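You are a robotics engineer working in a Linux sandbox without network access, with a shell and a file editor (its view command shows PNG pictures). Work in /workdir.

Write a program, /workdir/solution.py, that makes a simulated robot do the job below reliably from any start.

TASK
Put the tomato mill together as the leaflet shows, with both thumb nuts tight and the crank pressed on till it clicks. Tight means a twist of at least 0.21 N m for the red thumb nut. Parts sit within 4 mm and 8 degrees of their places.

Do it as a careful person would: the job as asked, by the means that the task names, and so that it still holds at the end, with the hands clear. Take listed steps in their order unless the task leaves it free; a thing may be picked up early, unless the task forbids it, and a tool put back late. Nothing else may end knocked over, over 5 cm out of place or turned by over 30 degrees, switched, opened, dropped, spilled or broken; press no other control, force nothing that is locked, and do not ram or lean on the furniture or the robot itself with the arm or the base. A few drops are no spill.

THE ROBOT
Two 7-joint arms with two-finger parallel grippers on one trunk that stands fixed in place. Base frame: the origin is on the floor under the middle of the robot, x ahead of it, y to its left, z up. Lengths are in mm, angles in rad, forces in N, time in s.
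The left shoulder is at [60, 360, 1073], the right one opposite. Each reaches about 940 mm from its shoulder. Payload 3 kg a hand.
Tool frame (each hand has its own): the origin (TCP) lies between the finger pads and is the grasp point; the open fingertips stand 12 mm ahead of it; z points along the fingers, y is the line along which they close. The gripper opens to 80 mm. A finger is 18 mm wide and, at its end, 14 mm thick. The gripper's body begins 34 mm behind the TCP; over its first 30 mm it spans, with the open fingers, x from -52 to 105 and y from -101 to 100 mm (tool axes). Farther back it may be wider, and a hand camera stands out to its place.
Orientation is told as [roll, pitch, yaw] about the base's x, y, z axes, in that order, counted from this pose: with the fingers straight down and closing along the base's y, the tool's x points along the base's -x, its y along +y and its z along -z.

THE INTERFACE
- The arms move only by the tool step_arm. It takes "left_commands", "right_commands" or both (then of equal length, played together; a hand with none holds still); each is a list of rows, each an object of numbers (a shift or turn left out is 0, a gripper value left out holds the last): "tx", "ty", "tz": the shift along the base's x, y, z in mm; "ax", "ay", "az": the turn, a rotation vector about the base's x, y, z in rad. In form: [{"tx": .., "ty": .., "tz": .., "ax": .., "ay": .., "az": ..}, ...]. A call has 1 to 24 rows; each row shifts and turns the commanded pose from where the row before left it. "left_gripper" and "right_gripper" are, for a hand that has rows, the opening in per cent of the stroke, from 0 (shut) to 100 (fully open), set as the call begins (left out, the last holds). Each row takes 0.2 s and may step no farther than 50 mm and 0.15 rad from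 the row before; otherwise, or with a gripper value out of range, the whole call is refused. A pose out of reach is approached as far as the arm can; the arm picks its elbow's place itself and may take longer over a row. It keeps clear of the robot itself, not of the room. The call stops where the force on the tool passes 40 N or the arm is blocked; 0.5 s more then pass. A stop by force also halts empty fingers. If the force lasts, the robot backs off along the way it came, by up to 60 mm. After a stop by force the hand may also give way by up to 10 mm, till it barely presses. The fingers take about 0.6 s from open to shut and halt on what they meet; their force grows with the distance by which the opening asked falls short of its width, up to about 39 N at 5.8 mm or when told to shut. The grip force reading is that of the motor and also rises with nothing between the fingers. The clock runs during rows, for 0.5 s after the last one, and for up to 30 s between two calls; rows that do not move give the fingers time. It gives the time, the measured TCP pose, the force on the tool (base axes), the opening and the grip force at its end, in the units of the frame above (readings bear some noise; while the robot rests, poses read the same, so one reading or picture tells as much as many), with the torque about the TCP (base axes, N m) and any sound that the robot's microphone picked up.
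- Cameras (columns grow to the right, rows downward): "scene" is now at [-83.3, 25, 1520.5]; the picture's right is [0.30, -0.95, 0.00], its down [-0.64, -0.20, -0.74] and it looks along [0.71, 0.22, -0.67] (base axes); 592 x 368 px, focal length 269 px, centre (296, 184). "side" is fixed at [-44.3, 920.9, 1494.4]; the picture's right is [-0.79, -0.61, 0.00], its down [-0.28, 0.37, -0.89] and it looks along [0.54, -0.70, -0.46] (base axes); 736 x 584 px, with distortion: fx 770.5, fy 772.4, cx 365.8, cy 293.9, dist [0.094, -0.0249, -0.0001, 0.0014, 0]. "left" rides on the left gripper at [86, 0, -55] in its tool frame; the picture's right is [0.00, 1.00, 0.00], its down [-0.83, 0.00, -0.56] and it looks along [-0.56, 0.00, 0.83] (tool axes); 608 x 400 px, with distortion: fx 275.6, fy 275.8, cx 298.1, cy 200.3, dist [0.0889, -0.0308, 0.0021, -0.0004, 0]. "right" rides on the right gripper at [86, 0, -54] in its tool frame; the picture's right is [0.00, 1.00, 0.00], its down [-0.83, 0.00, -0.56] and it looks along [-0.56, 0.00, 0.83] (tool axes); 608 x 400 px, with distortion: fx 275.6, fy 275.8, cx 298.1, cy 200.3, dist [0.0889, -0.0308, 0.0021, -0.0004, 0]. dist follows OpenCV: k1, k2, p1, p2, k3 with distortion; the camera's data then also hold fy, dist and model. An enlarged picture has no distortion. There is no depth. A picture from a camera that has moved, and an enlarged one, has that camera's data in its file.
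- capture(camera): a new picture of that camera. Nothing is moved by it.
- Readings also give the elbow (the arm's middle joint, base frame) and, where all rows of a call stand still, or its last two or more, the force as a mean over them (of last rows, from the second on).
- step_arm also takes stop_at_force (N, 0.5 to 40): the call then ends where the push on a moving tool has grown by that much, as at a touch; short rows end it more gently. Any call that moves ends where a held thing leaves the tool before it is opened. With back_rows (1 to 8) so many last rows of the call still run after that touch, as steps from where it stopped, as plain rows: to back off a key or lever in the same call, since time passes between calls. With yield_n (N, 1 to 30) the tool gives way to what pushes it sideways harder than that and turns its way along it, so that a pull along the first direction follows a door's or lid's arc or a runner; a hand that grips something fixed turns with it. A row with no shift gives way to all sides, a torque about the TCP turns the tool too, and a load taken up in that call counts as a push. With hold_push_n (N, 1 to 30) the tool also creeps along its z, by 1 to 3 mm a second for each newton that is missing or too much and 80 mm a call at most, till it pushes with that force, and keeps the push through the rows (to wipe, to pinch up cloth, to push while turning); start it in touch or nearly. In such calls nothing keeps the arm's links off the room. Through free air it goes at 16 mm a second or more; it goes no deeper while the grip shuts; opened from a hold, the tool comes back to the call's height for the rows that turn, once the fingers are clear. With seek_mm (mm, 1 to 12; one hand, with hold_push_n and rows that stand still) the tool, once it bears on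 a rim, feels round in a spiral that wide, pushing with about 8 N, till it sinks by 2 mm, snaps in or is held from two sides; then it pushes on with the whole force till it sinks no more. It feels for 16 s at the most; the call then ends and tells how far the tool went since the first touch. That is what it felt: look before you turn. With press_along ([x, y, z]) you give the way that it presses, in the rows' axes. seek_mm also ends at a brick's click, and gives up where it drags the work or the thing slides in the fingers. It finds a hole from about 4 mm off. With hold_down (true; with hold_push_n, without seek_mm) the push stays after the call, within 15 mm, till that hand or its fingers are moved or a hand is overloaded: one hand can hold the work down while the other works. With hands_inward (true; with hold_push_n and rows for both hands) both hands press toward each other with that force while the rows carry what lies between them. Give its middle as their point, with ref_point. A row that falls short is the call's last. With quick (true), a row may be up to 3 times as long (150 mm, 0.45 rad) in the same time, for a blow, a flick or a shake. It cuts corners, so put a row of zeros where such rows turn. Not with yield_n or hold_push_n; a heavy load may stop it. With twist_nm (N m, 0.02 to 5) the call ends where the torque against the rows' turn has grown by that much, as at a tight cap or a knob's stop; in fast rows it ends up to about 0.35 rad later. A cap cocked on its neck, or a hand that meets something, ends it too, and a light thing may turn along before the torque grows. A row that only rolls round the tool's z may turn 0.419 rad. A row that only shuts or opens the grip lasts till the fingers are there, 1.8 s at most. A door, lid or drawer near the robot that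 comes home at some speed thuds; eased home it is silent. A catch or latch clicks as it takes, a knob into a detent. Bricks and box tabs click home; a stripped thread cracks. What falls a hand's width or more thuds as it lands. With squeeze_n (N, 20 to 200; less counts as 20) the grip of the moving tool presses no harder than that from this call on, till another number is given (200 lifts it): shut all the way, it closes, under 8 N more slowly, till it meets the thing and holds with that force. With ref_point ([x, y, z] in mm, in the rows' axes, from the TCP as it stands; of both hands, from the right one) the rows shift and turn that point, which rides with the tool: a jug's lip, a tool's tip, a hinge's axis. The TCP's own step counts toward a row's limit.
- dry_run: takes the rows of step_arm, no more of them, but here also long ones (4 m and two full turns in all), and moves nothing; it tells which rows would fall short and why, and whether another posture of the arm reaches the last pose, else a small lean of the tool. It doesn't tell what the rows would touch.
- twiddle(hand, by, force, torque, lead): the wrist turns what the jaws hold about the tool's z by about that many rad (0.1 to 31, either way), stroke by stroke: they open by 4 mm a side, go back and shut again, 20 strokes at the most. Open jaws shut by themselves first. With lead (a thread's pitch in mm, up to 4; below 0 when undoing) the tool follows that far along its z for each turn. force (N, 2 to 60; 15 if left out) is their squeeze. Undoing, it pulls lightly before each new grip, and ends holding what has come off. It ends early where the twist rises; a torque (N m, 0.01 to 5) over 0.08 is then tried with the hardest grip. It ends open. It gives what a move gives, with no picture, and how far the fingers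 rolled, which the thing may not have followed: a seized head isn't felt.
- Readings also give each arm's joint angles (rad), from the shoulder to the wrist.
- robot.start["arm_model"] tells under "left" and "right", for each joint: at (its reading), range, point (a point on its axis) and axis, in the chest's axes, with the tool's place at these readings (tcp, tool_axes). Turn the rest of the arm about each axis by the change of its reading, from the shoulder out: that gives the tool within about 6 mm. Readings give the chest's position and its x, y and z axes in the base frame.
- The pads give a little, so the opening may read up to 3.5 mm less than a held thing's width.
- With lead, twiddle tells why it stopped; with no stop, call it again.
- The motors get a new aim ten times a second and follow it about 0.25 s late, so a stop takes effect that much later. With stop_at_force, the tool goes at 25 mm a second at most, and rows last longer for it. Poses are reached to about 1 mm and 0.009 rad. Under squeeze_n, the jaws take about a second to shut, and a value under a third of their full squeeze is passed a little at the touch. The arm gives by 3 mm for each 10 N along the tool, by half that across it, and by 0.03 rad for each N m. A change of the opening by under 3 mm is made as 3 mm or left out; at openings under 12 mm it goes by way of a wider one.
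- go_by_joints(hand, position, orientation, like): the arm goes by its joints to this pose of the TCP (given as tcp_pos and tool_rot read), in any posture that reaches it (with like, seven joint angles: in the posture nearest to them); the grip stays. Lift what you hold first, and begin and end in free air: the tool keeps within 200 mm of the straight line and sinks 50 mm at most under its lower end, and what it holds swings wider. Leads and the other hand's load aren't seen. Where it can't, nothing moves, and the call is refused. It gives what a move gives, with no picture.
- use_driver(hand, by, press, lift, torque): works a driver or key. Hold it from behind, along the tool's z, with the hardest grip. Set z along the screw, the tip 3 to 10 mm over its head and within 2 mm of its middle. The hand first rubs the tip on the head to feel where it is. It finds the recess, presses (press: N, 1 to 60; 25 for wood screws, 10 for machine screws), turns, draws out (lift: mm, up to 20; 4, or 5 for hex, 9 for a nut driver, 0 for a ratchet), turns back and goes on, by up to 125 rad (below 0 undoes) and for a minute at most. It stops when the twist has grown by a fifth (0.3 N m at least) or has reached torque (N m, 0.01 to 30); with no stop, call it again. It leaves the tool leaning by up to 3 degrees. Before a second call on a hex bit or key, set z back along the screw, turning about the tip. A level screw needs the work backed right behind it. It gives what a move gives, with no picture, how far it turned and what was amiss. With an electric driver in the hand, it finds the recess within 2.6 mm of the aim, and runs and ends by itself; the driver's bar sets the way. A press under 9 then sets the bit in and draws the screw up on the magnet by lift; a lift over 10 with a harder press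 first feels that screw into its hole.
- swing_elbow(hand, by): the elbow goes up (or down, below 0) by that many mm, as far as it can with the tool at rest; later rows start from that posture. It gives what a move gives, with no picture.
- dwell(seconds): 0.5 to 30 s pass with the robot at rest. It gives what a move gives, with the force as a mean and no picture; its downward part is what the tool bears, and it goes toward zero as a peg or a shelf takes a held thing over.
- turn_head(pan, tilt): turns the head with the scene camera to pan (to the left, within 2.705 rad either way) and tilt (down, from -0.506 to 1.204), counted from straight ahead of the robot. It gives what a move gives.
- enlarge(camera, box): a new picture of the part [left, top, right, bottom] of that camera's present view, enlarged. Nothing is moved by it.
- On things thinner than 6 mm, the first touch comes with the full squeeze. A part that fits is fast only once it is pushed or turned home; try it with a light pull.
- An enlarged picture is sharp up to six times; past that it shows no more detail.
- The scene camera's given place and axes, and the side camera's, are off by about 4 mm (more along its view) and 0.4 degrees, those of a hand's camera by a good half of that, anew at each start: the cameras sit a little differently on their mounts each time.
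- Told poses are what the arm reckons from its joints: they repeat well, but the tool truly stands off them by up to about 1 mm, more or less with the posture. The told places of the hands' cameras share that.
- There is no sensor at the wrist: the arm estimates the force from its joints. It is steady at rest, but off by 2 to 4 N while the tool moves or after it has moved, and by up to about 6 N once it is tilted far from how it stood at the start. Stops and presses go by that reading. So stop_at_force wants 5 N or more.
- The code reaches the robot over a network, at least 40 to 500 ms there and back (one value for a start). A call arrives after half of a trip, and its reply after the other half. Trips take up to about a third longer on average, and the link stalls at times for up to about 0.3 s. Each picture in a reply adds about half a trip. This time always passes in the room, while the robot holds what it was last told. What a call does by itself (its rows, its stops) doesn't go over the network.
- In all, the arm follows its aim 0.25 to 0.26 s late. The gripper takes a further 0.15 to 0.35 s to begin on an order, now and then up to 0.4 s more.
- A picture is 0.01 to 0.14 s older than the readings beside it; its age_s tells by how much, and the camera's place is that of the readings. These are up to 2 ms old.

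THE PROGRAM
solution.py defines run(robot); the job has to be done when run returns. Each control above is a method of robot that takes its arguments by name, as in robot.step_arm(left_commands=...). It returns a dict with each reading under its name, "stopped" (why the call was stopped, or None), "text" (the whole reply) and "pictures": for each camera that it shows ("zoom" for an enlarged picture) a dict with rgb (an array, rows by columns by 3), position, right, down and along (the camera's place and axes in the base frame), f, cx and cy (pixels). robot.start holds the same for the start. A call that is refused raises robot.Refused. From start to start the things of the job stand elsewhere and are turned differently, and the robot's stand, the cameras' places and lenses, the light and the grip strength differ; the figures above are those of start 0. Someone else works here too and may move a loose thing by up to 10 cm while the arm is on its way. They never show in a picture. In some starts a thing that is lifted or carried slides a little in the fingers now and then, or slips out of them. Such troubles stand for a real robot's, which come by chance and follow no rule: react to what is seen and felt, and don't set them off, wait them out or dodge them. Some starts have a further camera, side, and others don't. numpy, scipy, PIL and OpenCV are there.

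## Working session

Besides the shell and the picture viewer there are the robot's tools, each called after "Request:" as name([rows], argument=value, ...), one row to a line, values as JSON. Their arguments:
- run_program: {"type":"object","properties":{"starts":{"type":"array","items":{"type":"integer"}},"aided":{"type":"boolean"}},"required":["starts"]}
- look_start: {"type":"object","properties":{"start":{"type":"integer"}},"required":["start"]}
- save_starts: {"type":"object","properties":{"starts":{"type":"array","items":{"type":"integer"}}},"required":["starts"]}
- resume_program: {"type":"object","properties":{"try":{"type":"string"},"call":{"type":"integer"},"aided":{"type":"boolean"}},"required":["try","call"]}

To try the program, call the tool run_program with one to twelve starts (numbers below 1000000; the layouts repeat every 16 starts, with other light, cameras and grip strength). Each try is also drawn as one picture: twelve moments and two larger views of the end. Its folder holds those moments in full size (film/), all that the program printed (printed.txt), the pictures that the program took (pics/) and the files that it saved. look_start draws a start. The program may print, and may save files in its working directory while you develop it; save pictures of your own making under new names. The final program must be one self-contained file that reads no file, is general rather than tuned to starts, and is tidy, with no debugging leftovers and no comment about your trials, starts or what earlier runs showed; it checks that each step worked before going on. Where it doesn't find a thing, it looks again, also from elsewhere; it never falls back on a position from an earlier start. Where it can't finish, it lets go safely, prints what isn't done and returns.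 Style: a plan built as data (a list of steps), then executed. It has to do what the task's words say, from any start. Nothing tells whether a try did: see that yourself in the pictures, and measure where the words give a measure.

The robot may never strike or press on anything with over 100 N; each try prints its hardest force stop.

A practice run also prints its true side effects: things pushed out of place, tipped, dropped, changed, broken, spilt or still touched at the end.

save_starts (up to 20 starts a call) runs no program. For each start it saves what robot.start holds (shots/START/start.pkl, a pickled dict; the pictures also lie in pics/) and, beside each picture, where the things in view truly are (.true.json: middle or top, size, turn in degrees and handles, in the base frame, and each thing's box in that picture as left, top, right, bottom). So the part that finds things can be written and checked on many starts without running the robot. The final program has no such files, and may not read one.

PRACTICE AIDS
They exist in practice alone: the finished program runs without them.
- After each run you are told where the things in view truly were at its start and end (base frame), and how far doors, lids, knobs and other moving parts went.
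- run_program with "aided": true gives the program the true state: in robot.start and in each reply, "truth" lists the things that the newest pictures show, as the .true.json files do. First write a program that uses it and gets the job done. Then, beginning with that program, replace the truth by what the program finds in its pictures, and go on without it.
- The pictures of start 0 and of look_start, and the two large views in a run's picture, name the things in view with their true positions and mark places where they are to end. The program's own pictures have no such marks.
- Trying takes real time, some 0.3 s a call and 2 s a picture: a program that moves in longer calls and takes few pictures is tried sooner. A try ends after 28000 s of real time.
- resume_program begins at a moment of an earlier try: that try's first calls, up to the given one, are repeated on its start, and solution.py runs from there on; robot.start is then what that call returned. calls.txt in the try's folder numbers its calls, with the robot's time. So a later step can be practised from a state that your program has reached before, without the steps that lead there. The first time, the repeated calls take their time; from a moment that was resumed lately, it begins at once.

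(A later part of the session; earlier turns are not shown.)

```bash
cd /workdir && cat src/h_grips.py
```

```text
# ---------------------------------------------------------------- ways to take a part and to put it down

STEEPEST = math.radians(52)
STANDOFF, SNUG = 45.0, 1.2  # how far back the hand starts its way in, and the least gap round it


@dataclass
class Hold:
    """An upright stretch of a part that the pads can take, and the heights for the TCP on it, best first."""
    width: float
    span: tuple
    heights: tuple
    x: float = 0.0
    round: bool = True  # else the jaws can close only along the part's y


HOLDS = {
    'disc': [Hold(22.0, (3.2, 17), (21.5,))],
    'rotor': [Hold(8.0, (31, 98), (80, 65, 50))],
    'spring': [Hold(17.0, (0, 34), (37, 28, 17))],
    'bar': [Hold(25.6, (0, 8), (9,), x, False) for x in (0, -35, 35)],
    'bush': [Hold(24.0, (5.5, 14.5), (18.5, 10, 1))],
    'nut': [Hold(29.6, (4, 17), (15.5, 10.5, 3))],
    'crank': [Hold(21.8, (0, 19), (14,), 0, False), Hold(25.0, (26, 42), (34,), 63)],
}
ROLLERS = ('spring', 'bush', 'nut')


@dataclass
class Move:
    """One carry: the arm, its load, how far the jaws are open as they come to it, and where the tool leaves it."""
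    cost: float
    arm: Arm
    load: Load
    opening: float
    leave: np.ndarray = None
    fits: bool = False


def askew(load):
    """The angle between a load's upright and the line of the fingers."""
    return angle_between(load.pose[:3, 2], -Z)


def tool_poses(kind, T):
    """The ways to put the pads on a part at pose T: (cost, tool pose, hold), likeliest first."""
    axis, found = T[:3, 2], []
    level = unit(np.cross(Z if abs(axis[2]) < 0.998 else X, axis))
    for order, hold in enumerate(HOLDS[kind]):
        first, count = (level, 24) if hold.round else (T[:3, 1], 2)
        for spin, lean in itertools.product(np.arange(count) * 2 * math.pi / count, np.radians(range(-180, 180, 5))):
            closing = turn(axis * spin) @ first
            fingers = turn(closing * lean) @ -axis
            if angle_between(fingers, -Z) < STEEPEST:
                R = np.c_[np.cross(closing, fingers), closing, fingers]
                cost = 2 * abs(lean) + 0.7 * angle_between(fingers, -Z) + abs(closing[2]) + order
                found += [(cost + 0.4 * rank, pose(apply(T, (hold.x, 0, height)), R), hold)
                          for rank, height in enumerate(hold.heights)]
    return sorted(found, key=lambda way: way[0])


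def roomy_grip(space, T, own, tool, hold):
    """The tool's pose, raised as far as it must be, and the opening with which the hand gets round a part, or None."""
    line = apply(T, [(hold.x, 0, z) for z in np.arange(*hold.span, 0.5)])
    for rise in (0, 2, 4, 5, 6, 9):
        raised = shifted(tool, rise * Z)
        x, _, z = apply(inverse(raised), line).T
        if ((np.abs(x) < 8) & (z > -6) & (z < 11)).sum() > 8:
            for spare in (16, 8):
                if space.hand_room(raised, hand_boxes(hold.width + spare), own) >= SNUG:
                    return 0.1 * rise + (16 - spare) / 16, raised, hold.width + spare
    return None


def best_move(space, arms, name, T, wanted, ending, failed):
    """The cheapest carry that starts with a wanted grip on a part at pose T and has an ending, or None."""
    own, endings, moves = apply(T, MESHES[kind_of(name)].cloud), {}, []
    for floor, first, hold in tool_poses(kind_of(name), T):
        if len(moves) > 40 or any(move.cost < floor for move in moves):
            break
        grip = wanted(Load(name, inverse(first) @ T, hold)) and roomy_grip(space, T, own, first, hold)
        if not grip:
            continue
        price, tool, opening = grip
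        load, boxes = Load(name, inverse(tool) @ T, hold, tool), hand_boxes(opening)
        way = [tool @ pose(-back * Z) for back in (0, 12, 25, STANDOFF)]
        for arm in arms:
            tried = sum(arm is old.arm and np.allclose(tool, old.load.pick, atol=(0.4, 0.4, 0.4, 25)) for old in failed)
            effort = None if arm.posture(tool) is None else space.effort(arm, way, boxes, SNUG, own)
            if effort is None:
                continue
            spin = load.pose[:3, 0] * (name in ('rotor', 'bar', 'crank'))
            key = arm.name, *np.r_[load.pose[:3, 2:].flat, spin, load.up].round(1)
            if key not in endings:
                endings[key] = ending(arm, load)
            if endings[key]:
                cost, leave = endings[key]
                moves.append(Move(floor + price + effort + 1.5 * tried + cost, arm, load, opening, leave))
    return min(moves, key=lambda move: move.cost, default=None)


def fitting(space, arm, load, step, seat):
    """The easiest pose in which the tool can leave its load on the seat: (cost, pose), or None."""
    boxes, options = hand_boxes(load.hold.width + 9), []
    count = 2 if kind_of(load.name) == 'bar' else 24
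    for k, R in enumerate(spins(np.eye(3), count)):
        seated = seat @ pose(R=R) @ inverse(load.pose)
        over = shifted(seated, Z * (CLEAR - step.seat[2]))
        if arm.posture(over) is None:
            continue
        for fall in np.arange(0, step.fall + 1, 2):
            tool = shifted(seated, fall * Z)
            if space.hand_room(tool, boxes) >= SNUG:
                effort = space.effort(arm, [tool, shifted(tool, 15 * Z), over], boxes, SNUG)
                if effort is not None:
                    options.append((effort + 0.05 * fall + step.facing * (k > 0), tool))
                break
    return min(options, key=lambda option: option[0], default=None)


def hard_to_take(space, arm, point, top):
    """Whether the arm cannot come at a part there from above, or, if it is not upright, from the side of its top."""
    turns = spins(DOWN, 6) if top[2] > 0.5 else [heading(math.atan2(top[1], top[0]), 0.8)]
    tools = [pose(point + 20 * unit(top + Z), R) for R in turns]
    return all(space.effort(arm, [T, T @ pose(-STANDOFF * Z)], hand_boxes(45), SNUG) is None for T in tools)


def free_spots(space, board, radius, giver, taker):
    """Clear places on the board where one arm may leave a part for an arm to take: (cost, spot), best first."""
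    near = (giver.shoulder + taker.shoulder) / 2 * (1, 0.7, 1) + 420 * X
    spots = apply(board, grid(np.zeros(3), (BOARD_X - 40 - radius, max(BOARD_Y - 45 - radius, 0)), 30.0))
    room = np.array([np.linalg.norm(flat(space.things[::4] - spot), axis=1).min() for spot in spots]) - radius
    reach = np.max([np.linalg.norm(flat(spots - arm.shoulder), axis=1) for arm in (giver, taker)], 0)
    costs = np.linalg.norm(flat(spots - near), axis=1) / 200 + (110 - room).clip(0) / 40 + (reach - 650).clip(0) / 50
    kept = []
    for k in np.argsort(costs):
        if room[k] > 15 and reach[k] < 770 and all(np.linalg.norm(spots[k] - other) > 80 for _, other in kept):
            kept.append((costs[k] + 3 * hard_to_take(space, taker, spots[k], Z), spots[k]))
    return sorted(kept, key=lambda spot: spot[0])


def setting_down(space, arm, load, ups, spots):
    """The best pose in which the tool can leave its load on one of the spots: (cost, pose), or None.

    ups are the directions in the tool's frame that may then point up, best first."""
    mesh, boxes = MESHES[kind_of(load.name)], hand_boxes(load.hold.width + 12)
    for rank, up in enumerate(ups):
        lowest = (apply(load.pose, mesh.verts) @ up).min()
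        fall = max(0.3, lowest - (box_corners(boxes) @ up).min() + SNUG + 0.2)
        if fall > 4.5 + 0.5 * rank or angle_between(up, -Z) > STEEPEST:
            continue
        for price, spot in spots[:6]:
            options = []
            for R in spins(swing(DOWN @ up, Z) @ DOWN, 12):
                tool = pose(spot - flat(R @ apply(load.pose, mesh.middle)) + (fall - lowest) * Z, R)
                effort = space.effort(arm, [tool, shifted(tool, 30 * Z), tool @ pose(-STANDOFF * Z)], boxes, SNUG)
                if effort is not None:
                    top = R @ load.pose[:3, 2]
                    effort += 3 * (top[2] < 0.5 and hard_to_take(space, arm, spot + 12 * Z, top))
                    options.append((0.4 * rank + 0.3 * fall + price + effort, tool))
            if options:
                return min(options, key=lambda option: option[0])
    return None


def choose_move(bench, step, failed):
    """The next carry for a part: to its seat if a grip allows that, else to where and how it can be taken better."""
    name, kind = step.name, kind_of(step.name)
    T, space, seat = bench.poses[name], bench.space(name), bench.poses['bowl'] @ pose(step.seat)
    if not bench.on_mill(name):
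        move = best_move(space, bench.arms, name, T,
                         lambda load: askew(load) < step.askew + 0.01 and (load.hold.x == 0 or kind == 'bar'),
                         lambda arm, load: fitting(space, arm, load, step, seat), failed)
        if move:
            return replace(move, fits=True)
    hold = HOLDS[kind][0]
    square = Load(name, inverse(pose(hold.heights[0] * Z, DOWN)), hold)
    able = [arm for arm in bench.arms if fitting(space, arm, square, step, seat)] or [bench.nearer_arm(seat[:3, 3])]
    spots = {arm: free_spots(space, bench.poses['board'], MESHES[kind].radius, arm, arm if arm in able else able[0])
             for arm in bench.arms}
    upright = np.radians(range(0, 41 if kind == 'rotor' else 16, 5))
    for leans in [upright] + [upright + math.pi / 2] * int(kind in ROLLERS and T[2, 2] < -0.3) + [None]:
        def ending(arm, load):
            axis = load.pose[:3, 2]
            ups = [load.up] if leans is None else [turn(unit(np.cross(axis, -Z)) * lean) @ axis for lean in leans]
            return setting_down(space, arm, load, ups, spots[arm])

        move = best_move(space, bench.arms, name, T,
                         lambda load: leans is None or askew(load) < leans[-1] + STEEPEST, ending, failed)
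        if move:
            return move
    raise Setback(f'no hand can get at the {name}')
```

```bash
cd /workdir && cat src/i_job.py
```

```text
# ---------------------------------------------------------------- fastening

THREAD, PITCH, TIGHT = 6.0, 1.0, 0.3  # how far a nut runs down its stud, how far a turn, and the twist to aim at
CATCH = 1.5  # how far the crank sinks as it clicks


def screw_down(arm):
    """Run the nut between the jaws down its stud; tells whether it has proved tight."""
    rolled = 0.0
    for _ in range(7):
        reply = arm.twiddle(by=20.0, lead=PITCH, torque=TIGHT)
        rolled += reply['fingers rolled']
        if reply['stopped'] and arm.proof_twist(TIGHT) > TIGHT - 0.05:
            return True
        if rolled > (THREAD + 3) / PITCH * 2 * math.pi:
            break
    return False


def press_on(arm):
    """Press the crank between the jaws down its shaft; tells whether it was heard to click."""
    for push in (26.0, 30.0, 30.0):
        arm.play([{}] * 10, hold_push_n=push)
        if arm.reply.get('heard') in ('snap', 'click'):
            return True
    return False


# ---------------------------------------------------------------- handling

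ATTEMPTS = 14
HOPS = [radius * R @ X for radius, count in ((0.0, 1), (1.2, 5), (2.3, 8)) for R in spins(np.eye(3), count)]


@dataclass
class Mark:
    """A feature of the mill that a part goes onto: whose it is, its shape, and its top in that thing's frame."""
    owner: str
    mesh: Mesh
    top: tuple


def sighted_top(mark, T, views):
    """Where the lines of sight to a mark meet, with its owner near pose T; the last view counts most."""
    top, weights, pull, count = apply(T, mark.top), 0.05 * np.eye(3), np.zeros(3), 0
    for view in views:
        seen, sure = fit(mark.mesh, T, [view], (1.5,) * 3, (0.003,) * 3, about=mark.top)
        if sure > SURE:
            ray = unit(top - view.eye)
            weight = (np.eye(3) - np.outer(ray, ray)) * (2 if view is views[-1] else 1)
            weights, pull, count = weights + weight, pull + weight @ (apply(seen, mark.top) - top), count + 1
    if 2 * count < max(len(views), 1):
        raise Setback(f'the {mark.owner} is not where it was')
    return top + np.linalg.solve(weights, pull)


def clamped(load):
    """The load as flat pads leave it: in the middle between them, and square to them."""
    T, hold = load.pose, load.hold
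    side = unit(Y - T[:3, 2] * T[1, 2]) if hold.round else T[:3, 1] * np.sign(T[1, 1])
    middle = apply(T, (hold.x, 0, np.clip(inverse(T)[2, 3], *hold.span)))
    return replace(load, pose=nudged(T, np.r_[-middle[1] * Y, rotvec(swing(side, Y))], middle))


class Job(Bench):
    """The handling of the parts."""

    def __init__(self, robot):
        super().__init__(robot)
        self.fast, self.failed = set(), []

    def sight_marks(self, arm, marks, facing):
        """The tops of the marks for this arm, seen from just above the first with the hand facing three ways."""
        space, boxes, views = self.space(), hand_boxes(STROKE), [[] for _ in marks]
        tops = [apply(self.poses[mark.owner], mark.top) for mark in marks]
        yaw = math.atan2(-facing[1, 0], -facing[0, 0])
        for sides in ((1.5, 0.8, 2.3), (-1.5, -0.8, -2.3), (0.0, 0.4, -0.4)):
            poses = (pose(tops[0] + rise * Z, heading(yaw + side)) for rise in (32, 55, 80) for side in sides)
            over = next((T for T in poses if space.effort(arm, [T], boxes, 14.0) is not None), None)
            if over is None:
                continue
            self.travel(arm, over)
            for mark, top, seen in zip(marks, tops, views):
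                if arm.sees(top):
                    view = arm.zoom(top - 8 * Z, 20)
                    view.hidden_by = view.hand + self.solids(mark.owner)
                    seen += [view] * (len(view.outline(mark.mesh, self.poses[mark.owner], 100)[0]) > 25)
        return [sighted_top(mark, self.poses[mark.owner], seen) for mark, seen in zip(marks, views)]

    def confirm(self, arm, name, within):
        """Check with one view that a thing has stayed where it was; gives the shift that the view suggests."""
        mesh, T = MESHES[kind_of(name)], self.poses[name]
        view = arm.zoom(apply(T, mesh.middle), mesh.radius + 10)
        view.hidden_by = view.hand + self.solids(name)
        seen, sure = fit(mesh, T, [view], (1.5, 1.5, 0.3), (0.3 / mesh.radius,) * 3)
        shift = apply(seen, mesh.middle) - apply(T, mesh.middle)
        if sure < SURE or np.linalg.norm(shift) > within:
            raise Setback(f'the {name} is not where it was')
        return shift

    def grip(self, move):
        """Close the pads on a part where it lies."""
        arm, name = move.arm, move.load.name
        arm.jaws(move.opening)
        self.travel(arm, move.load.pick @ pose(-STANDOFF * Z))
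        shift = self.confirm(arm, name, 4.0)
        goal, T = shifted(move.load.pick, shift), shifted(self.poses[name], shift)
        if not arm.follow([goal @ pose(-22 * Z)], 5.0, stop_at_force=TOUCH):
            arm.home_in(goal @ pose(-22 * Z))
            arm.advance(22 * goal[:3, 2], 3.0)
        if arm.is_at(goal, 4.0):
            arm.jaws(0)
            arm.load = clamped(replace(move.load, pose=inverse(arm.tool) @ T))
        if not arm.holds():
            arm.load = None
            arm.jaws(move.opening)
            arm.follow([goal @ pose(-STANDOFF * Z)], 12.0)
            raise Setback(f'the fingers did not get the {name}')
        del self.poses[name]
        self.overview = None

    def take(self, move):
        """Grip a part and lift it: straight up, or the way the hand came if there is no room above."""
        self.grip(move)
        arm = move.arm
        free = self.space().line_is_free(arm.aim, 30 * Z, hand_boxes(arm.gap), SNUG / 2)
        arm.follow([shifted(arm.aim, 30 * (Z if free else -arm.aim[:3, 2]))], 8.0)
        arm.check_load()

    def sight_load(self, arm):
        """Find how the load sits between the pads."""
        load = arm.load
        mesh, pinch = MESHES[kind_of(load.name)], inverse(load.pose)[:3, 3]
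        view = arm.zoom(apply(arm.tool @ load.pose, mesh.middle), min(mesh.radius, 70) + 8)
        view.hidden_by = view.hand[:1]
        (T, sure), (slid, surer) = (fit(mesh, view.tool @ load.pose, [view], (slip, 0.3, slip),
                                        (0.01, swivel, 0.01), view.tool, pinch)
                                    for slip, swivel in ((0.8, 0.015), (5.0, 0.125)))
        if max(sure, surer) < SURE:
            raise Setback(f'the {load.name} does not sit well in the hand')
        load.pose = inverse(view.tool) @ (slid if surer > sure + 0.05 else T)

    def release(self, arm):
        """Count the load among the things that lie still."""
        if arm.load:
            self.poses[arm.load.name], arm.load = arm.tool @ arm.load.pose, None

    def let_go(self, arm):
        """Open the jaws and draw the hand back."""
        self.release(arm)
        arm.jaws(arm.gap + 11)
        arm.follow([arm.aim @ pose(-STANDOFF * Z)], 12.0)

    def set_down(self, arm, leave):
        self.travel(arm, shifted(leave, 30 * Z))
        arm.advance(leave[:3, 3] - arm.tool[:3, 3], 2.5)
        arm.check_load()
        self.let_go(arm)

    def mount(self, step, move):
        """Take a part, bring it over its place and lower it on."""
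        arm, bowl = move.arm, self.poses['bowl']
        tops = self.sight_marks(arm, step.marks, move.leave) if step.marks else [apply(bowl, STUD_TOP * Z)]
        up, along = bowl[:3, 2], None
        if len(tops) == 3:
            tops, along = [tops[0], (tops[1] + tops[2]) / 2], unit(tops[2] - tops[1])
        planned = inverse(bowl) @ move.leave @ move.load.pose
        seat = tops[-1] + up * (planned[2, 3] + step.sink - apply(inverse(bowl), tops[-1])[2])
        self.take(move)
        self.travel(arm, shifted(move.leave, up * (CLEAR - planned[2, 3])))
        self.sight_load(arm)
        if askew(arm.load) > step.askew + 0.08:
            raise Setback(f'the {step.name} has turned in the hand')
        self.confirm(arm, 'bowl', 4.0)
        held = arm.tool @ arm.load.pose
        R = swing(held[:3, 2], up) @ held[:3, :3]
        if along is not None:
            along = along - up * (along @ up)
            R = swing(R[:, 0], along * np.sign(R[:, 0] @ along)) @ R
        for top in tops:
            self.enter(arm, pose(top, R), top is not tops[0])
        self.lower(arm, pose(seat, R))

    def enter(self, arm, T, threaded):
        """Bring the load to just above pose T: across and then down, or, if it is lined up on the shaft, down first."""
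        tool, up = T @ pose(2.5 * Z) @ inverse(arm.load.pose), T[:3, 2]
        if threaded:
            self.lower(arm, arm.tool @ arm.load.pose @ pose(Z * (up @ (tool - arm.tool)[:3, 3])))
        stopped = arm.follow([shifted(tool, up * (up @ (arm.aim - tool)[:3, 3])), tool], 4.0, stop_at_force=TOUCH)
        arm.check_load()
        if stopped:
            raise Setback(f'the {arm.load.name} caught on its way down')
        arm.home_in(tool, arm.load.pose[:3, 3])

    def lower(self, arm, T):
        """Lower the load to pose T; while it bears on a rim, lift it and try again a little to one side."""
        def short():
            return up @ (arm.tool @ arm.load.pose - T)[:3, 3]

        up, start = T[:3, 2], arm.aim
        for hop in HOPS:
            if hop.any():
                lifted = shifted(arm.aim, 2.5 * up)
                arm.follow([lifted, shifted(start, hop + up * (up @ (lifted - start)[:3, 3]))], 2.5)
            arm.advance(-max(short(), 0.0) * up, 2.0)
            arm.check_load()
            if short() < 2.5:
                return
        raise Setback(f'the {arm.load.name} does not go down')

    def finish(self, step, arm):
        """Fasten the load, if the step asks for that, and leave it."""
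        self.release(arm)
        if step.fasten and step.fasten(arm):
            self.fast.add(step.name)
        self.let_go(arm)
        if step.fasten:
            self.locate('bowl', arm)

    def offset(self, step):
        """A part's pose as seen from its seat."""
        return inverse(self.poses['bowl'] @ pose(step.seat)) @ self.poses[step.name]

    def seated(self, step, above=0.0):
        """Whether a part is on its seat, or straight over it by no more than above."""
        off = self.offset(step)
        across = abs(off[1, 0]) if step.name == 'bar' else 0.0
        return (np.linalg.norm(off[:2, 3]) < 7.0 and -3.0 < off[2, 3] < 3.0 + above
                and angle_between(off[:3, 2], Z) < 0.11 and across < 0.03)

    def fasten_again(self, step):
        """Take hold of a part that is already on its stud or shaft, and go on with it there."""
        move = best_move(self.space(step.name), self.arms, step.name, self.poses[step.name],
                         lambda load: askew(load) < 0.01 and load.hold.x == 0, lambda arm, load: (0.0, None), [])
        if move is None:
            raise Setback(f'no hand can get at the {step.name}')
        self.grip(move)
        self.finish(step, move.arm)

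    def find_part(self, step):
        """Locate a step's part; one that is nowhere on the work top may have fallen onto its seat."""
        try:
            self.locate(step.name)
        except Setback:
            self.place(step.name, self.poses['bowl'] @ pose(step.seat))
            if not (self.inspect(step.name, least=CERTAIN) and self.seated(step, step.sink)):
                del self.poses[step.name]
                raise

    def attempt(self, step):
        """Look at a part, and tick it off if it is home; else make the next move with it."""
        self.find_part(step)
        if not self.on_mill(step.name):
            self.fast.discard(step.name)
        if step.name in self.fast and not self.seated(step):
            self.locate('bowl', self.other(self.witness))
            raise Setback(f'the {step.name} is fast but does not look seated')
        if self.seated(step) and (step.name in self.fast or not step.fasten):
            self.fitted.append(step.name)
        elif step.fasten and self.seated(step, step.sink):
            self.fasten_again(step)
        else:
            move = choose_move(self, step, self.failed)
            self.failed.append(move)
            if move.fits:
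                self.locate('bowl', move.arm)
                self.mount(step, move)
                self.finish(step, move.arm)
            else:
                self.take(move)
                self.set_down(move.arm, move.leave)

    def put_aside(self, arm):
        """Set a hand's load down on a clear spot, or else back where it lay."""
        space, load = self.space(), arm.load
        spots = free_spots(space, self.poses['board'], MESHES[kind_of(load.name)].radius, arm, arm)
        found = setting_down(space, arm, load, [load.pose[:3, 2], load.up], spots)
        self.set_down(arm, found[1] if found else load.pick)

    def free_hands(self):
        """Put aside what is still held, or failing that put it down on whatever is under it."""
        for arm in self.arms:
            for _ in range(3):
                with suppress(Setback):
                    if arm.load:
                        self.put_aside(arm)
            if arm.load:
                arm.advance(Z * (BOARD_TOP - BOARD_THICKNESS - arm.tool[2, 3]), 4.0)
                self.let_go(arm)

    def carry_out(self, plan):
        """Work through the plan; gives the steps that are left undone."""
        for step in plan:
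            self.failed = []
            for _ in range(ATTEMPTS):
                try:
                    self.attempt(step)
                except (Setback, self.robot.Refused) as setback:
                    print(f'{step.name}: {setback}')
                    self.free_hands()
                    with suppress(Setback):
                        self.locate('bowl')
                if step.name in self.fitted:
                    break
            else:
                break
        return [step for step in plan if step.name not in self.fitted]


# ---------------------------------------------------------------- the plan

@dataclass
class Step:
    """One part to fit: its seat in the bowl's frame, and the marks that it goes over in turn."""
    name: str
    seat: tuple
    marks: list
    fasten: object = None  # what makes it fast
    sink: float = 0.0  # how far it goes down as it is made fast
    askew: float = 0.0  # how far the fingers may lean from the part's upright
    fall: float = 0.0  # how far above its seat it may be let go, where the hand has no room lower down
    facing: float = 0.0  # what it is worth to have it point the way the leaflet draws it


HUB = Mark('disc', Mesh(lathe([(11, 3.2), (11, 17.1), (10.1, 18), (5.5, 18), (4.6, 17.1), (4.6, 0)], hollow=True)),
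           (0, 0, 18))
SHAFT = Mark('rotor', Mesh(rotor_core()[2]), (0, 0, ROTOR_LENGTH))
BAR_HOLE = Mark('bar', Mesh(bar_solids()[2]), (0, 0, 5))
STUDS = [Mark('bowl', Mesh(stud(side)), (side * STUD_X, 0, STUD_TOP)) for side in (-1, 1)]

PLAN = [
    Step('disc', (0, 0, SEAT), [], fall=26),
    Step('rotor', (0, 0, ROTOR_FOOT), [HUB], askew=0.96, facing=1.0),
    Step('spring', (0, 0, ROTOR_FOOT + 33), [SHAFT], askew=0.52, fall=8),
    Step('bar', (0, 0, EAR), [SHAFT, *STUDS]),
    Step('bush', (0, 0, EAR), [SHAFT, BAR_HOLE], askew=0.35),
    Step('first nut', (-STUD_X, 0, BAR_TOP), STUDS[:1], screw_down, THREAD),
    Step('second nut', (STUD_X, 0, BAR_TOP), STUDS[1:], screw_down, THREAD),
    Step('crank', (0, 0, ROTOR_FOOT + ROTOR_LENGTH - 15), [SHAFT], press_on, CATCH, facing=2.0),
]


def run(robot):
    job, undone = Job(robot), PLAN
    try:
        job.survey()
        undone = job.carry_out(PLAN)
    except (Setback, robot.Refused) as setback:
        print(setback)
    if 'board' in job.poses:
        for arm in job.arms:
            with suppress(Setback, robot.Refused):
                job.park(arm)
    print('Not fitted: ' + ', '.join(step.name for step in undone) if undone else 'The mill is put together.')
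```

```bash
cd /workdir && cat src/f_space.py src/g_bench.py
```

```text
# ---------------------------------------------------------------- free space

WALL, SILL, SILL_FROM = 570.0, 60.0, 235.0  # in the board's frame: the wall past its right end, with a window sill


def kind_of(name):
    return name.split()[-1]


def hand_boxes(gap, load=None):
    """The gripper, with a margin round its body, and what it holds, as boxes (low, high) in the tool's frame."""
    boxes = [((-22, -104, -64), (22, 104, -31)), ((-35, -104, -110), (35, 104, -58)),
             ((-53, -22, -110), (0, 22, -33)), ((68, -20, -90), (112, 20, -43)),
             ((0, -12, -110), (80, 12, -62)), ((-52, -52, -270), (52, 52, -105))]
    finger = ((9, 0, 14.3, -6, 12), (10, 8, 20.5, -14, -6), (11, 12, 26, -34, -14))
    for (half, inner, outer, top, bottom), side in itertools.product(finger, (-1, 1)):
        ys = sorted((side * (gap / 2 + inner), side * (gap / 2 + outer)))
        boxes.append(((-half, ys[0], top), (half, ys[1], bottom)))
    if load:
        points = apply(load.pose, MESHES[kind_of(load.name)].verts)
        boxes.append((points.min(0), points.max(0)))
    return np.array(boxes, float)


def box_corners(boxes):
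    ends = np.array(list(itertools.product((0, 1), repeat=3)))
    return np.where(ends[:, None], boxes[:, 1], boxes[:, 0]).reshape(-1, 3)


BOARD_RIM = np.array([(x, y, 0) for x in np.arange(-BOARD_X, BOARD_X, 3) for y in (-BOARD_Y, BOARD_Y)]
                     + [(x, y, 0) for x in (-BOARD_X, BOARD_X) for y in np.arange(-BOARD_Y, BOARD_Y, 3)])


class Space:
    """The room that the board, the counter, the wall and the given things leave."""

    def __init__(self, poses):
        clouds = [apply(T, MESHES[kind_of(name)].cloud) for name, T in poses.items() if name != 'board']
        self.things = np.concatenate(clouds + [apply(poses['board'], FIXTURES.cloud)])
        self.points = np.r_[self.things, apply(poses['board'], BOARD_RIM)].astype(np.float32)
        self.to_board = inverse(poses['board'])

    def headroom(self, points, radius=0.0):
        """How far the nearest of these balls is from the board, the counter or the wall."""
        x, y, z = apply(self.to_board, points).T
        off_board = (np.abs(x) > BOARD_X + radius) | (np.abs(y) > BOARD_Y + radius)
        by_sill = np.abs(z - SILL_FROM - 35) < 35 + radius
        return float((np.minimum(z + BOARD_THICKNESS * off_board, WALL - SILL * by_sill - x) - radius).min())

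    def hand_room(self, T, boxes, also=np.zeros((0, 3))):
        """The least gap round a hand at T, up to 30 mm; also gives further points to keep off."""
        corners = box_corners(boxes)
        room = min(30.0, self.headroom(apply(T, corners)))
        if room < 0:
            return room
        local = apply(inverse(T), np.r_[self.points, also])
        local = local[np.all((local > corners.min(0) - room) & (local < corners.max(0) + room), 1)]
        for low, high in boxes:
            outside = np.maximum(np.maximum(low - local, local - high), 0)
            room = min(room, math.sqrt(np.einsum('ij,ij->i', outside, outside).min(initial=900.0)))
        return room

    def arm_room(self, arm, joints):
        """The least gap round the elbow, the forearm and the wrist, where the forearm bulges inward."""
        _, points, axes = arm.forward(joints)
        forearm = np.linspace(points[3], points[4], 5)
        bulge = forearm[3:] - 80 * arm.side * axes[5]
        return min(min(self.headroom(balls, radius), cdist(balls, self.points).min() - radius)
                   for balls, radius in ((forearm, 85.0), (bulge, 70.0)))

    def effort(self, arm, poses, boxes, least, also=np.zeros((0, 3))):
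        """What it costs to put the hand at these poses, or None if it is out of reach or has under least mm."""
        room = 30.0
        if np.linalg.norm(flat(poses[0][:3, 3] - arm.rest[:3, 3] * (1, -1, 1))) < 270:
            return None
        for T in poses:
            room = min(room, self.hand_room(T, boxes, also))
            if room < least:
                return None
        strain = 0.0
        for T in poses[:1] + poses[1:][-1:]:
            joints = arm.posture(T)
            if joints is None or self.arm_room(arm, joints) < 0:
                return None
            strain = max(strain, arm.strain(joints))
        across = max(0.0, -arm.side * poses[0][1, 3])
        return strain + across / 250 + 0.25 * max(0.0, least + 2.0 - room)

    def line_is_free(self, T, shift, boxes, least):
        shares = np.linspace(0, 1, int(np.linalg.norm(shift) // 15) + 2)[1:]
        return all(self.hand_room(shifted(T, share * shift), boxes) >= least for share in shares)

    def way_out(self, arm, T, boxes, level, least):
        """A way from pose T up to that level, stepping aside first if it must: its corners and the last posture."""
        if T[2, 3] > level - 4:
            return [T], arm.joints if T is arm.aim else arm.posture(T)
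        least = min(least, self.hand_room(T, boxes) - 0.7)
        directions = [-T[:3, 2]] + [R @ X for R in spins(np.eye(3), 8)]
        for aside in [np.zeros(3)] + [d * far for far in (30, 70) for d in directions]:
            out = shifted(T, aside)
            rise = Z * max(0.0, level - out[2, 3])
            if self.line_is_free(T, aside, boxes, least) and self.line_is_free(out, rise, boxes, least):
                joints = arm.posture(shifted(out, rise))
                if joints is not None:
                    return [out, shifted(out, rise)], joints
        return None, None

    def route(self, arm, goal):
        """A way to the goal through free air: poses on the way up, across and down.

        Also gives the posture to swing into, if the way across is long and has room for a move by the joints."""
        boxes = hand_boxes(arm.gap, arm.load)
        levels = BOARD_TOP + CLEAR + boxes[:, 1, 2].max() + np.array([25, 75, 135, 0, -60])
        near = np.linalg.norm(goal[:3, 3] - arm.aim[:3, 3]) < 150
        ends = min(self.hand_room(T, boxes) for T in (arm.aim, goal)) - 1
        for least, level in itertools.product((15.0, 6.0, 1.5), [0.0] * int(near) + list(levels)):
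            (up, first), (down, last) = (self.way_out(arm, T, boxes, level, least) for T in (arm.aim, goal))
            if first is None or last is None:
                continue
            count = math.ceil(max(np.linalg.norm((up[-1] - down[-1])[:3, 3]) / 20, np.abs(last - first).max() / 0.09))
            postures = np.linspace(first, last, count + 1)[1:-1]
            across = [arm.forward(q)[0] for q in postures]
            room = min((self.hand_room(T, boxes) for T in across), default=30.0)
            if room >= (least if level else max(min(least, ends), 1.0)) \
                    and all(self.arm_room(arm, q) > -15 for q in postures):
                return up, across, down[::-1], last if count > 3 and room > 12 else None
        raise Setback(f'the {arm.name} hand has no free way')


# ---------------------------------------------------------------- finding things

PARTS = ('bar', 'disc', 'crank', 'first nut', 'second nut', 'rotor', 'spring', 'bush')
BULKY = ('leaflet', 'bowl', 'bar')
VANTAGES = ((0.0, 0.45, 560), (0.6, 0.45, 430), (-0.6, 0.45, 430), (0.0, 0.15, 430))  # side, slant, distance


class Bench:
    """Where everything is, and the looking that finds it out."""

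    def __init__(self, robot):
        self.robot = robot
        self.arms = [Arm(robot, 'left'), Arm(robot, 'right')]
        self.poses, self.fitted, self.overview = {}, [], None
        self.witness = None  # the arm that last saw the bowl; the two arms' reckonings differ a little

    def space(self, *without):
        return Space({name: T for name, T in self.poses.items() if name not in without})

    def solids(self, *without):
        """The known things as (mesh, pose), to be allowed for in pictures."""
        return [(FIXTURES if name == 'board' else MESHES[kind_of(name)], T)
                for name, T in self.poses.items() if name not in without]

    def place(self, name, T):
        """Note a thing's pose; the fitted parts go with the bowl."""
        if name == 'bowl':
            for part in self.fitted:
                self.poses[part] = T @ inverse(self.poses['bowl']) @ self.poses[part]
        self.poses[name] = T

    def on_mill(self, name):
        middle = apply(inverse(self.poses['bowl']) @ self.poses[name], MESHES[kind_of(name)].middle)
        return np.linalg.norm(flat(middle)) < 140 and middle[2] > SEAT

    def move(self, arm, goal):
        """Bring a hand to the goal: up, then across by the joints, planned anew from the posture that it has there."""
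        space, stopped = self.space(), None
        up, across, down, joints = space.route(arm, goal)
        for _ in range(3):
            if len(up) > 1 and not stopped:
                stopped = arm.follow(up)
                up, across, down, joints = space.route(arm, goal)
        if len(up) == 1 and joints is not None and not stopped:
            with suppress(self.robot.Refused):
                stopped, up, across = arm.swing_to(down[0], joints), [], []
        stopped = stopped or arm.follow(up + across + down + [goal])
        arm.check_load()
        if stopped or not arm.is_at(goal, 4.0):
            raise Setback(f'the {arm.name} hand did not get there ({stopped})')

    def park(self, arm):
        if not arm.is_at(arm.rest, 20):
            self.move(arm, arm.rest)

    def travel(self, arm, goal):
        """Bring a hand to the goal, with the other one out of its way."""
        self.park(self.other(arm))
        self.move(arm, goal)

    def other(self, arm):
        return self.arms[arm is self.arms[0]]

    def nearer_arm(self, point):
        return min(self.arms, key=lambda arm: np.linalg.norm(point - arm.shoulder))

    def viewpoints(self, arm, name, point, distance):
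        """Two free poses that show a point from directions about square to each other, or none."""
        space, boxes, options = self.space(), hand_boxes(STROKE), []
        across = self.poses[name][:3, 1] if name == 'bar' else np.zeros(3)
        others = [cloud for mesh, T in self.solids(name, *self.fitted) for cloud in [apply(T, mesh.cloud) - point]]
        others = np.concatenate(others)
        others = others[others[:, 2] > 12]
        for side in np.arange(-4, 5) * 0.4:
            for slant, stretch in ((0.5, 1.0), (0.5, 1.35), (0.25, 1.35), (0.4, 1.9)):
                T = arm.viewpoint(point, arm.azimuth(point) + side, slant, distance * stretch)
                sight = unit(apply(T, arm.mount[:3, 3]) - point)
                blocked = np.linalg.norm(np.cross(others, sight), axis=1).min(initial=99) < 10
                effort = space.effort(arm, [T], boxes, 15.0)
                if effort is not None:
                    options.append((side, effort + stretch + 2 * blocked + 0.1 * abs(side), T, sight @ across))
                    if not blocked:
                        break
        pairs = [(a[1] + b[1] + abs(abs(a[0] - b[0]) - 1.6) - 2 * min(abs(a[3] - b[3]), 0.5), a[2], b[2])
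                 for a, b in itertools.combinations(options, 2) if a[0] != b[0]]
        best = min(pairs, key=lambda pair: pair[0])[1:] if pairs else []
        return sorted(best, key=lambda T: angle_between(T[:3, 0], arm.tool[:3, 0]))

    def close_views(self, arm, name, point, radius):
        views = []
        for T in self.viewpoints(arm, name, point, 150 + 1.2 * radius):
            self.travel(arm, T)
            if arm.gap < STROKE - 5:
                arm.jaws(STROKE)
            views.append(arm.zoom(point, radius))
            views[-1].hidden_by = views[-1].hand + self.solids(name)
        return views

    def inspect(self, name, arm=None, least=SURE, trust=0.1):
        """Look closely where a thing is thought to be; tells whether it is there, and notes its pose."""
        kind, guess = kind_of(name), self.poses[name]
        point, radius = apply(guess, MESHES[kind].middle), min(MESHES[kind].radius, 118) + 14
        first = self.witness if self.witness and self.on_mill(name) else self.nearer_arm(point)
        for viewer in [arm] if arm else [first, self.other(first)]:
            views = self.close_views(viewer, name, point, radius)
            if views:
                break
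        T, sure = identify(kind, guess, views, trust) if views else (guess, 0.0)
        socket = apply(self.poses['board'], np.add(SOCKET, 7 * Z))
        if sure < least or kind != 'rotor' and np.linalg.norm(apply(T, MESHES[kind].middle) - socket) < 8:
            return False
        self.place(name, T)
        if name == 'bowl':
            self.witness = viewer
        return True

    def take_overview(self, side, slant, distance):
        """Views of the whole work top from above: (spots, view) for small things, and wide views."""
        board, tiles, wide = self.poses['board'], [], []
        for arm in self.arms:
            centre = apply(board, (-230 * arm.side, 20, 0))
            for stretch in (1.0, 0.85, 1.2):
                T = arm.viewpoint(centre, side - 0.15 * arm.side, slant, distance * stretch)
                if self.space().effort(arm, [T], hand_boxes(STROKE), 15.0) is not None:
                    break
            else:
                continue
            self.move(arm, T) if distance > 500 else self.travel(arm, T)
            wide.append(arm.zoom(centre, 1000))
            for x, y in itertools.product((60, 240, 420), (-110, 80, 270)):
                spot = apply(board, (-x * arm.side, y, -3))
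                tiles.append((grid(spot, 105, 3.0), arm.zoom(spot, 150)))
        return tiles, wide

    def candidates(self, name):
        """Poses at which the overview seems to show a thing, likeliest first."""
        kind = kind_of(name)
        core, (tiles, wide) = ROUND_CORES.get(kind, MESHES[kind]), self.overview
        if kind in BULKY:
            offsets = itertools.product((-330, 0, 330), (350,) if kind == 'leaflet' else (50,))
            spots = [apply(self.poses['board'], (x, y, -14 * (kind == 'leaflet'))) for x, y in offsets]
            tiles = [(grid(spot, (250, 170), 5.0), view) for spot in spots for view in wide]
        hits, slack = [], 4.0 if kind in BULKY else 2.2
        for spots, view in tiles:
            view.hidden_by = view.masked = view.hand + self.solids(name)
            best = distinct(scan(core, WAYS_OF_LYING[kind], spots, [view], slack)[:150], core, 25, 2)
            hits += [(score, T, view) for score, T in best]
        checked = []
        for score, T, view in sorted(hits, key=lambda hit: -hit[0])[:10]:
            T, sure = fit(core, T, [view], (slack, slack, 1.0), (min(0.1, 3 / core.radius),) * 3, count=250)
            checked.append((score + sure * paint_agrees(core, T, [view]), T))
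        return [T for _, T in distinct(sorted(checked, key=lambda hit: -hit[0]), core, 25, 3)]

    def search(self, name):
        """Look for a thing all over the work top, from one vantage after another and ever less strictly."""
        for k, vantage in enumerate(VANTAGES):
            if k or self.overview is None:
                self.overview = self.take_overview(*vantage)
            for T in self.candidates(name):
                self.place(name, T)
                if name == 'leaflet' or self.inspect(name, least=SURE + 0.05 * (len(VANTAGES) - 1 - k), trust=0.0):
                    return
                if name != 'bowl':
                    del self.poses[name]
        raise Setback(f'the {name} is nowhere to be seen')

    def locate(self, name, arm=None):
        """Make sure of a thing's pose, with that arm's camera if one is given."""
        if name in self.poses and self.inspect(name, arm):
            return
        self.overview = None
        self.search(name)
        if arm and not self.inspect(name, arm):
            raise Setback(f'the {arm.name} hand cannot see the {name}')

    def find_board(self):
        for rise, pitch in ((140, -0.05), (200, -0.25), (90, 0.1)):
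            for arm in self.arms:
                over = pose(arm.shoulder + (310, -140 * arm.side, rise), heading(-0.15 * arm.side, pitch))
                arm.follow([shifted(arm.aim, Z * max(0.0, over[2, 3] - arm.aim[2, 3] - 80)), over])
                arm.jaws(STROKE)
                arm.sight_fingers()
            views = [arm.zoom(apply(arm.tool, 400 * Z), 1000) for arm in self.arms]
            spots = grid(np.array([600, 0, BOARD_TOP - BOARD_THICKNESS]), (350, 250), 8.0)
            hits = distinct(scan(MESHES['board'], WAYS_OF_LYING['board'], spots, views, 7.0), MESHES['board'], 20, 4)
            tries = [fit(MESHES['board'], T, views, (6, 6, 1), (0.001, 0.001, 0.015), count=900) for _, T in hits]
            T, sure = max(tries, key=lambda t: t[1])
            if sure > SURE:
                return self.place('board', T)
        raise Setback('the board is nowhere to be seen')

    def calibrate(self, arm):
        """Settle how a hand's camera sits, from steep and slanting views of the bowl."""
        point, views, finger_views = apply(self.poses['bowl'], 110 * Z), [], []
        for side, slant in ((-1.1, 0.55), (-1.1, 0.1), (0.0, 0.6), (1.1, 0.1), (1.1, 0.55)):
            T = arm.viewpoint(point, arm.azimuth(point) + side, slant, 300)
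            if self.space().effort(arm, [T], hand_boxes(STROKE), 15.0) is not None:
                self.travel(arm, T)
                views.append(arm.zoom(point, 130))
                finger_views = finger_views or arm.sight_fingers()
        if len(views) > 2 and finger_views:
            arm.mount = fit_camera(arm.mount, self.poses['bowl'], views, finger_views)[0]

    def survey(self):
        """Find everything once, so that the hands can keep clear of it; a missing part is sought again in its turn."""
        self.find_board()
        with suppress(Setback):
            self.search('leaflet')
        self.search('bowl')
        for arm in self.arms:
            with suppress(Setback):
                self.calibrate(arm)
        for name in PARTS:
            with suppress(Setback):
                self.search(name)
```

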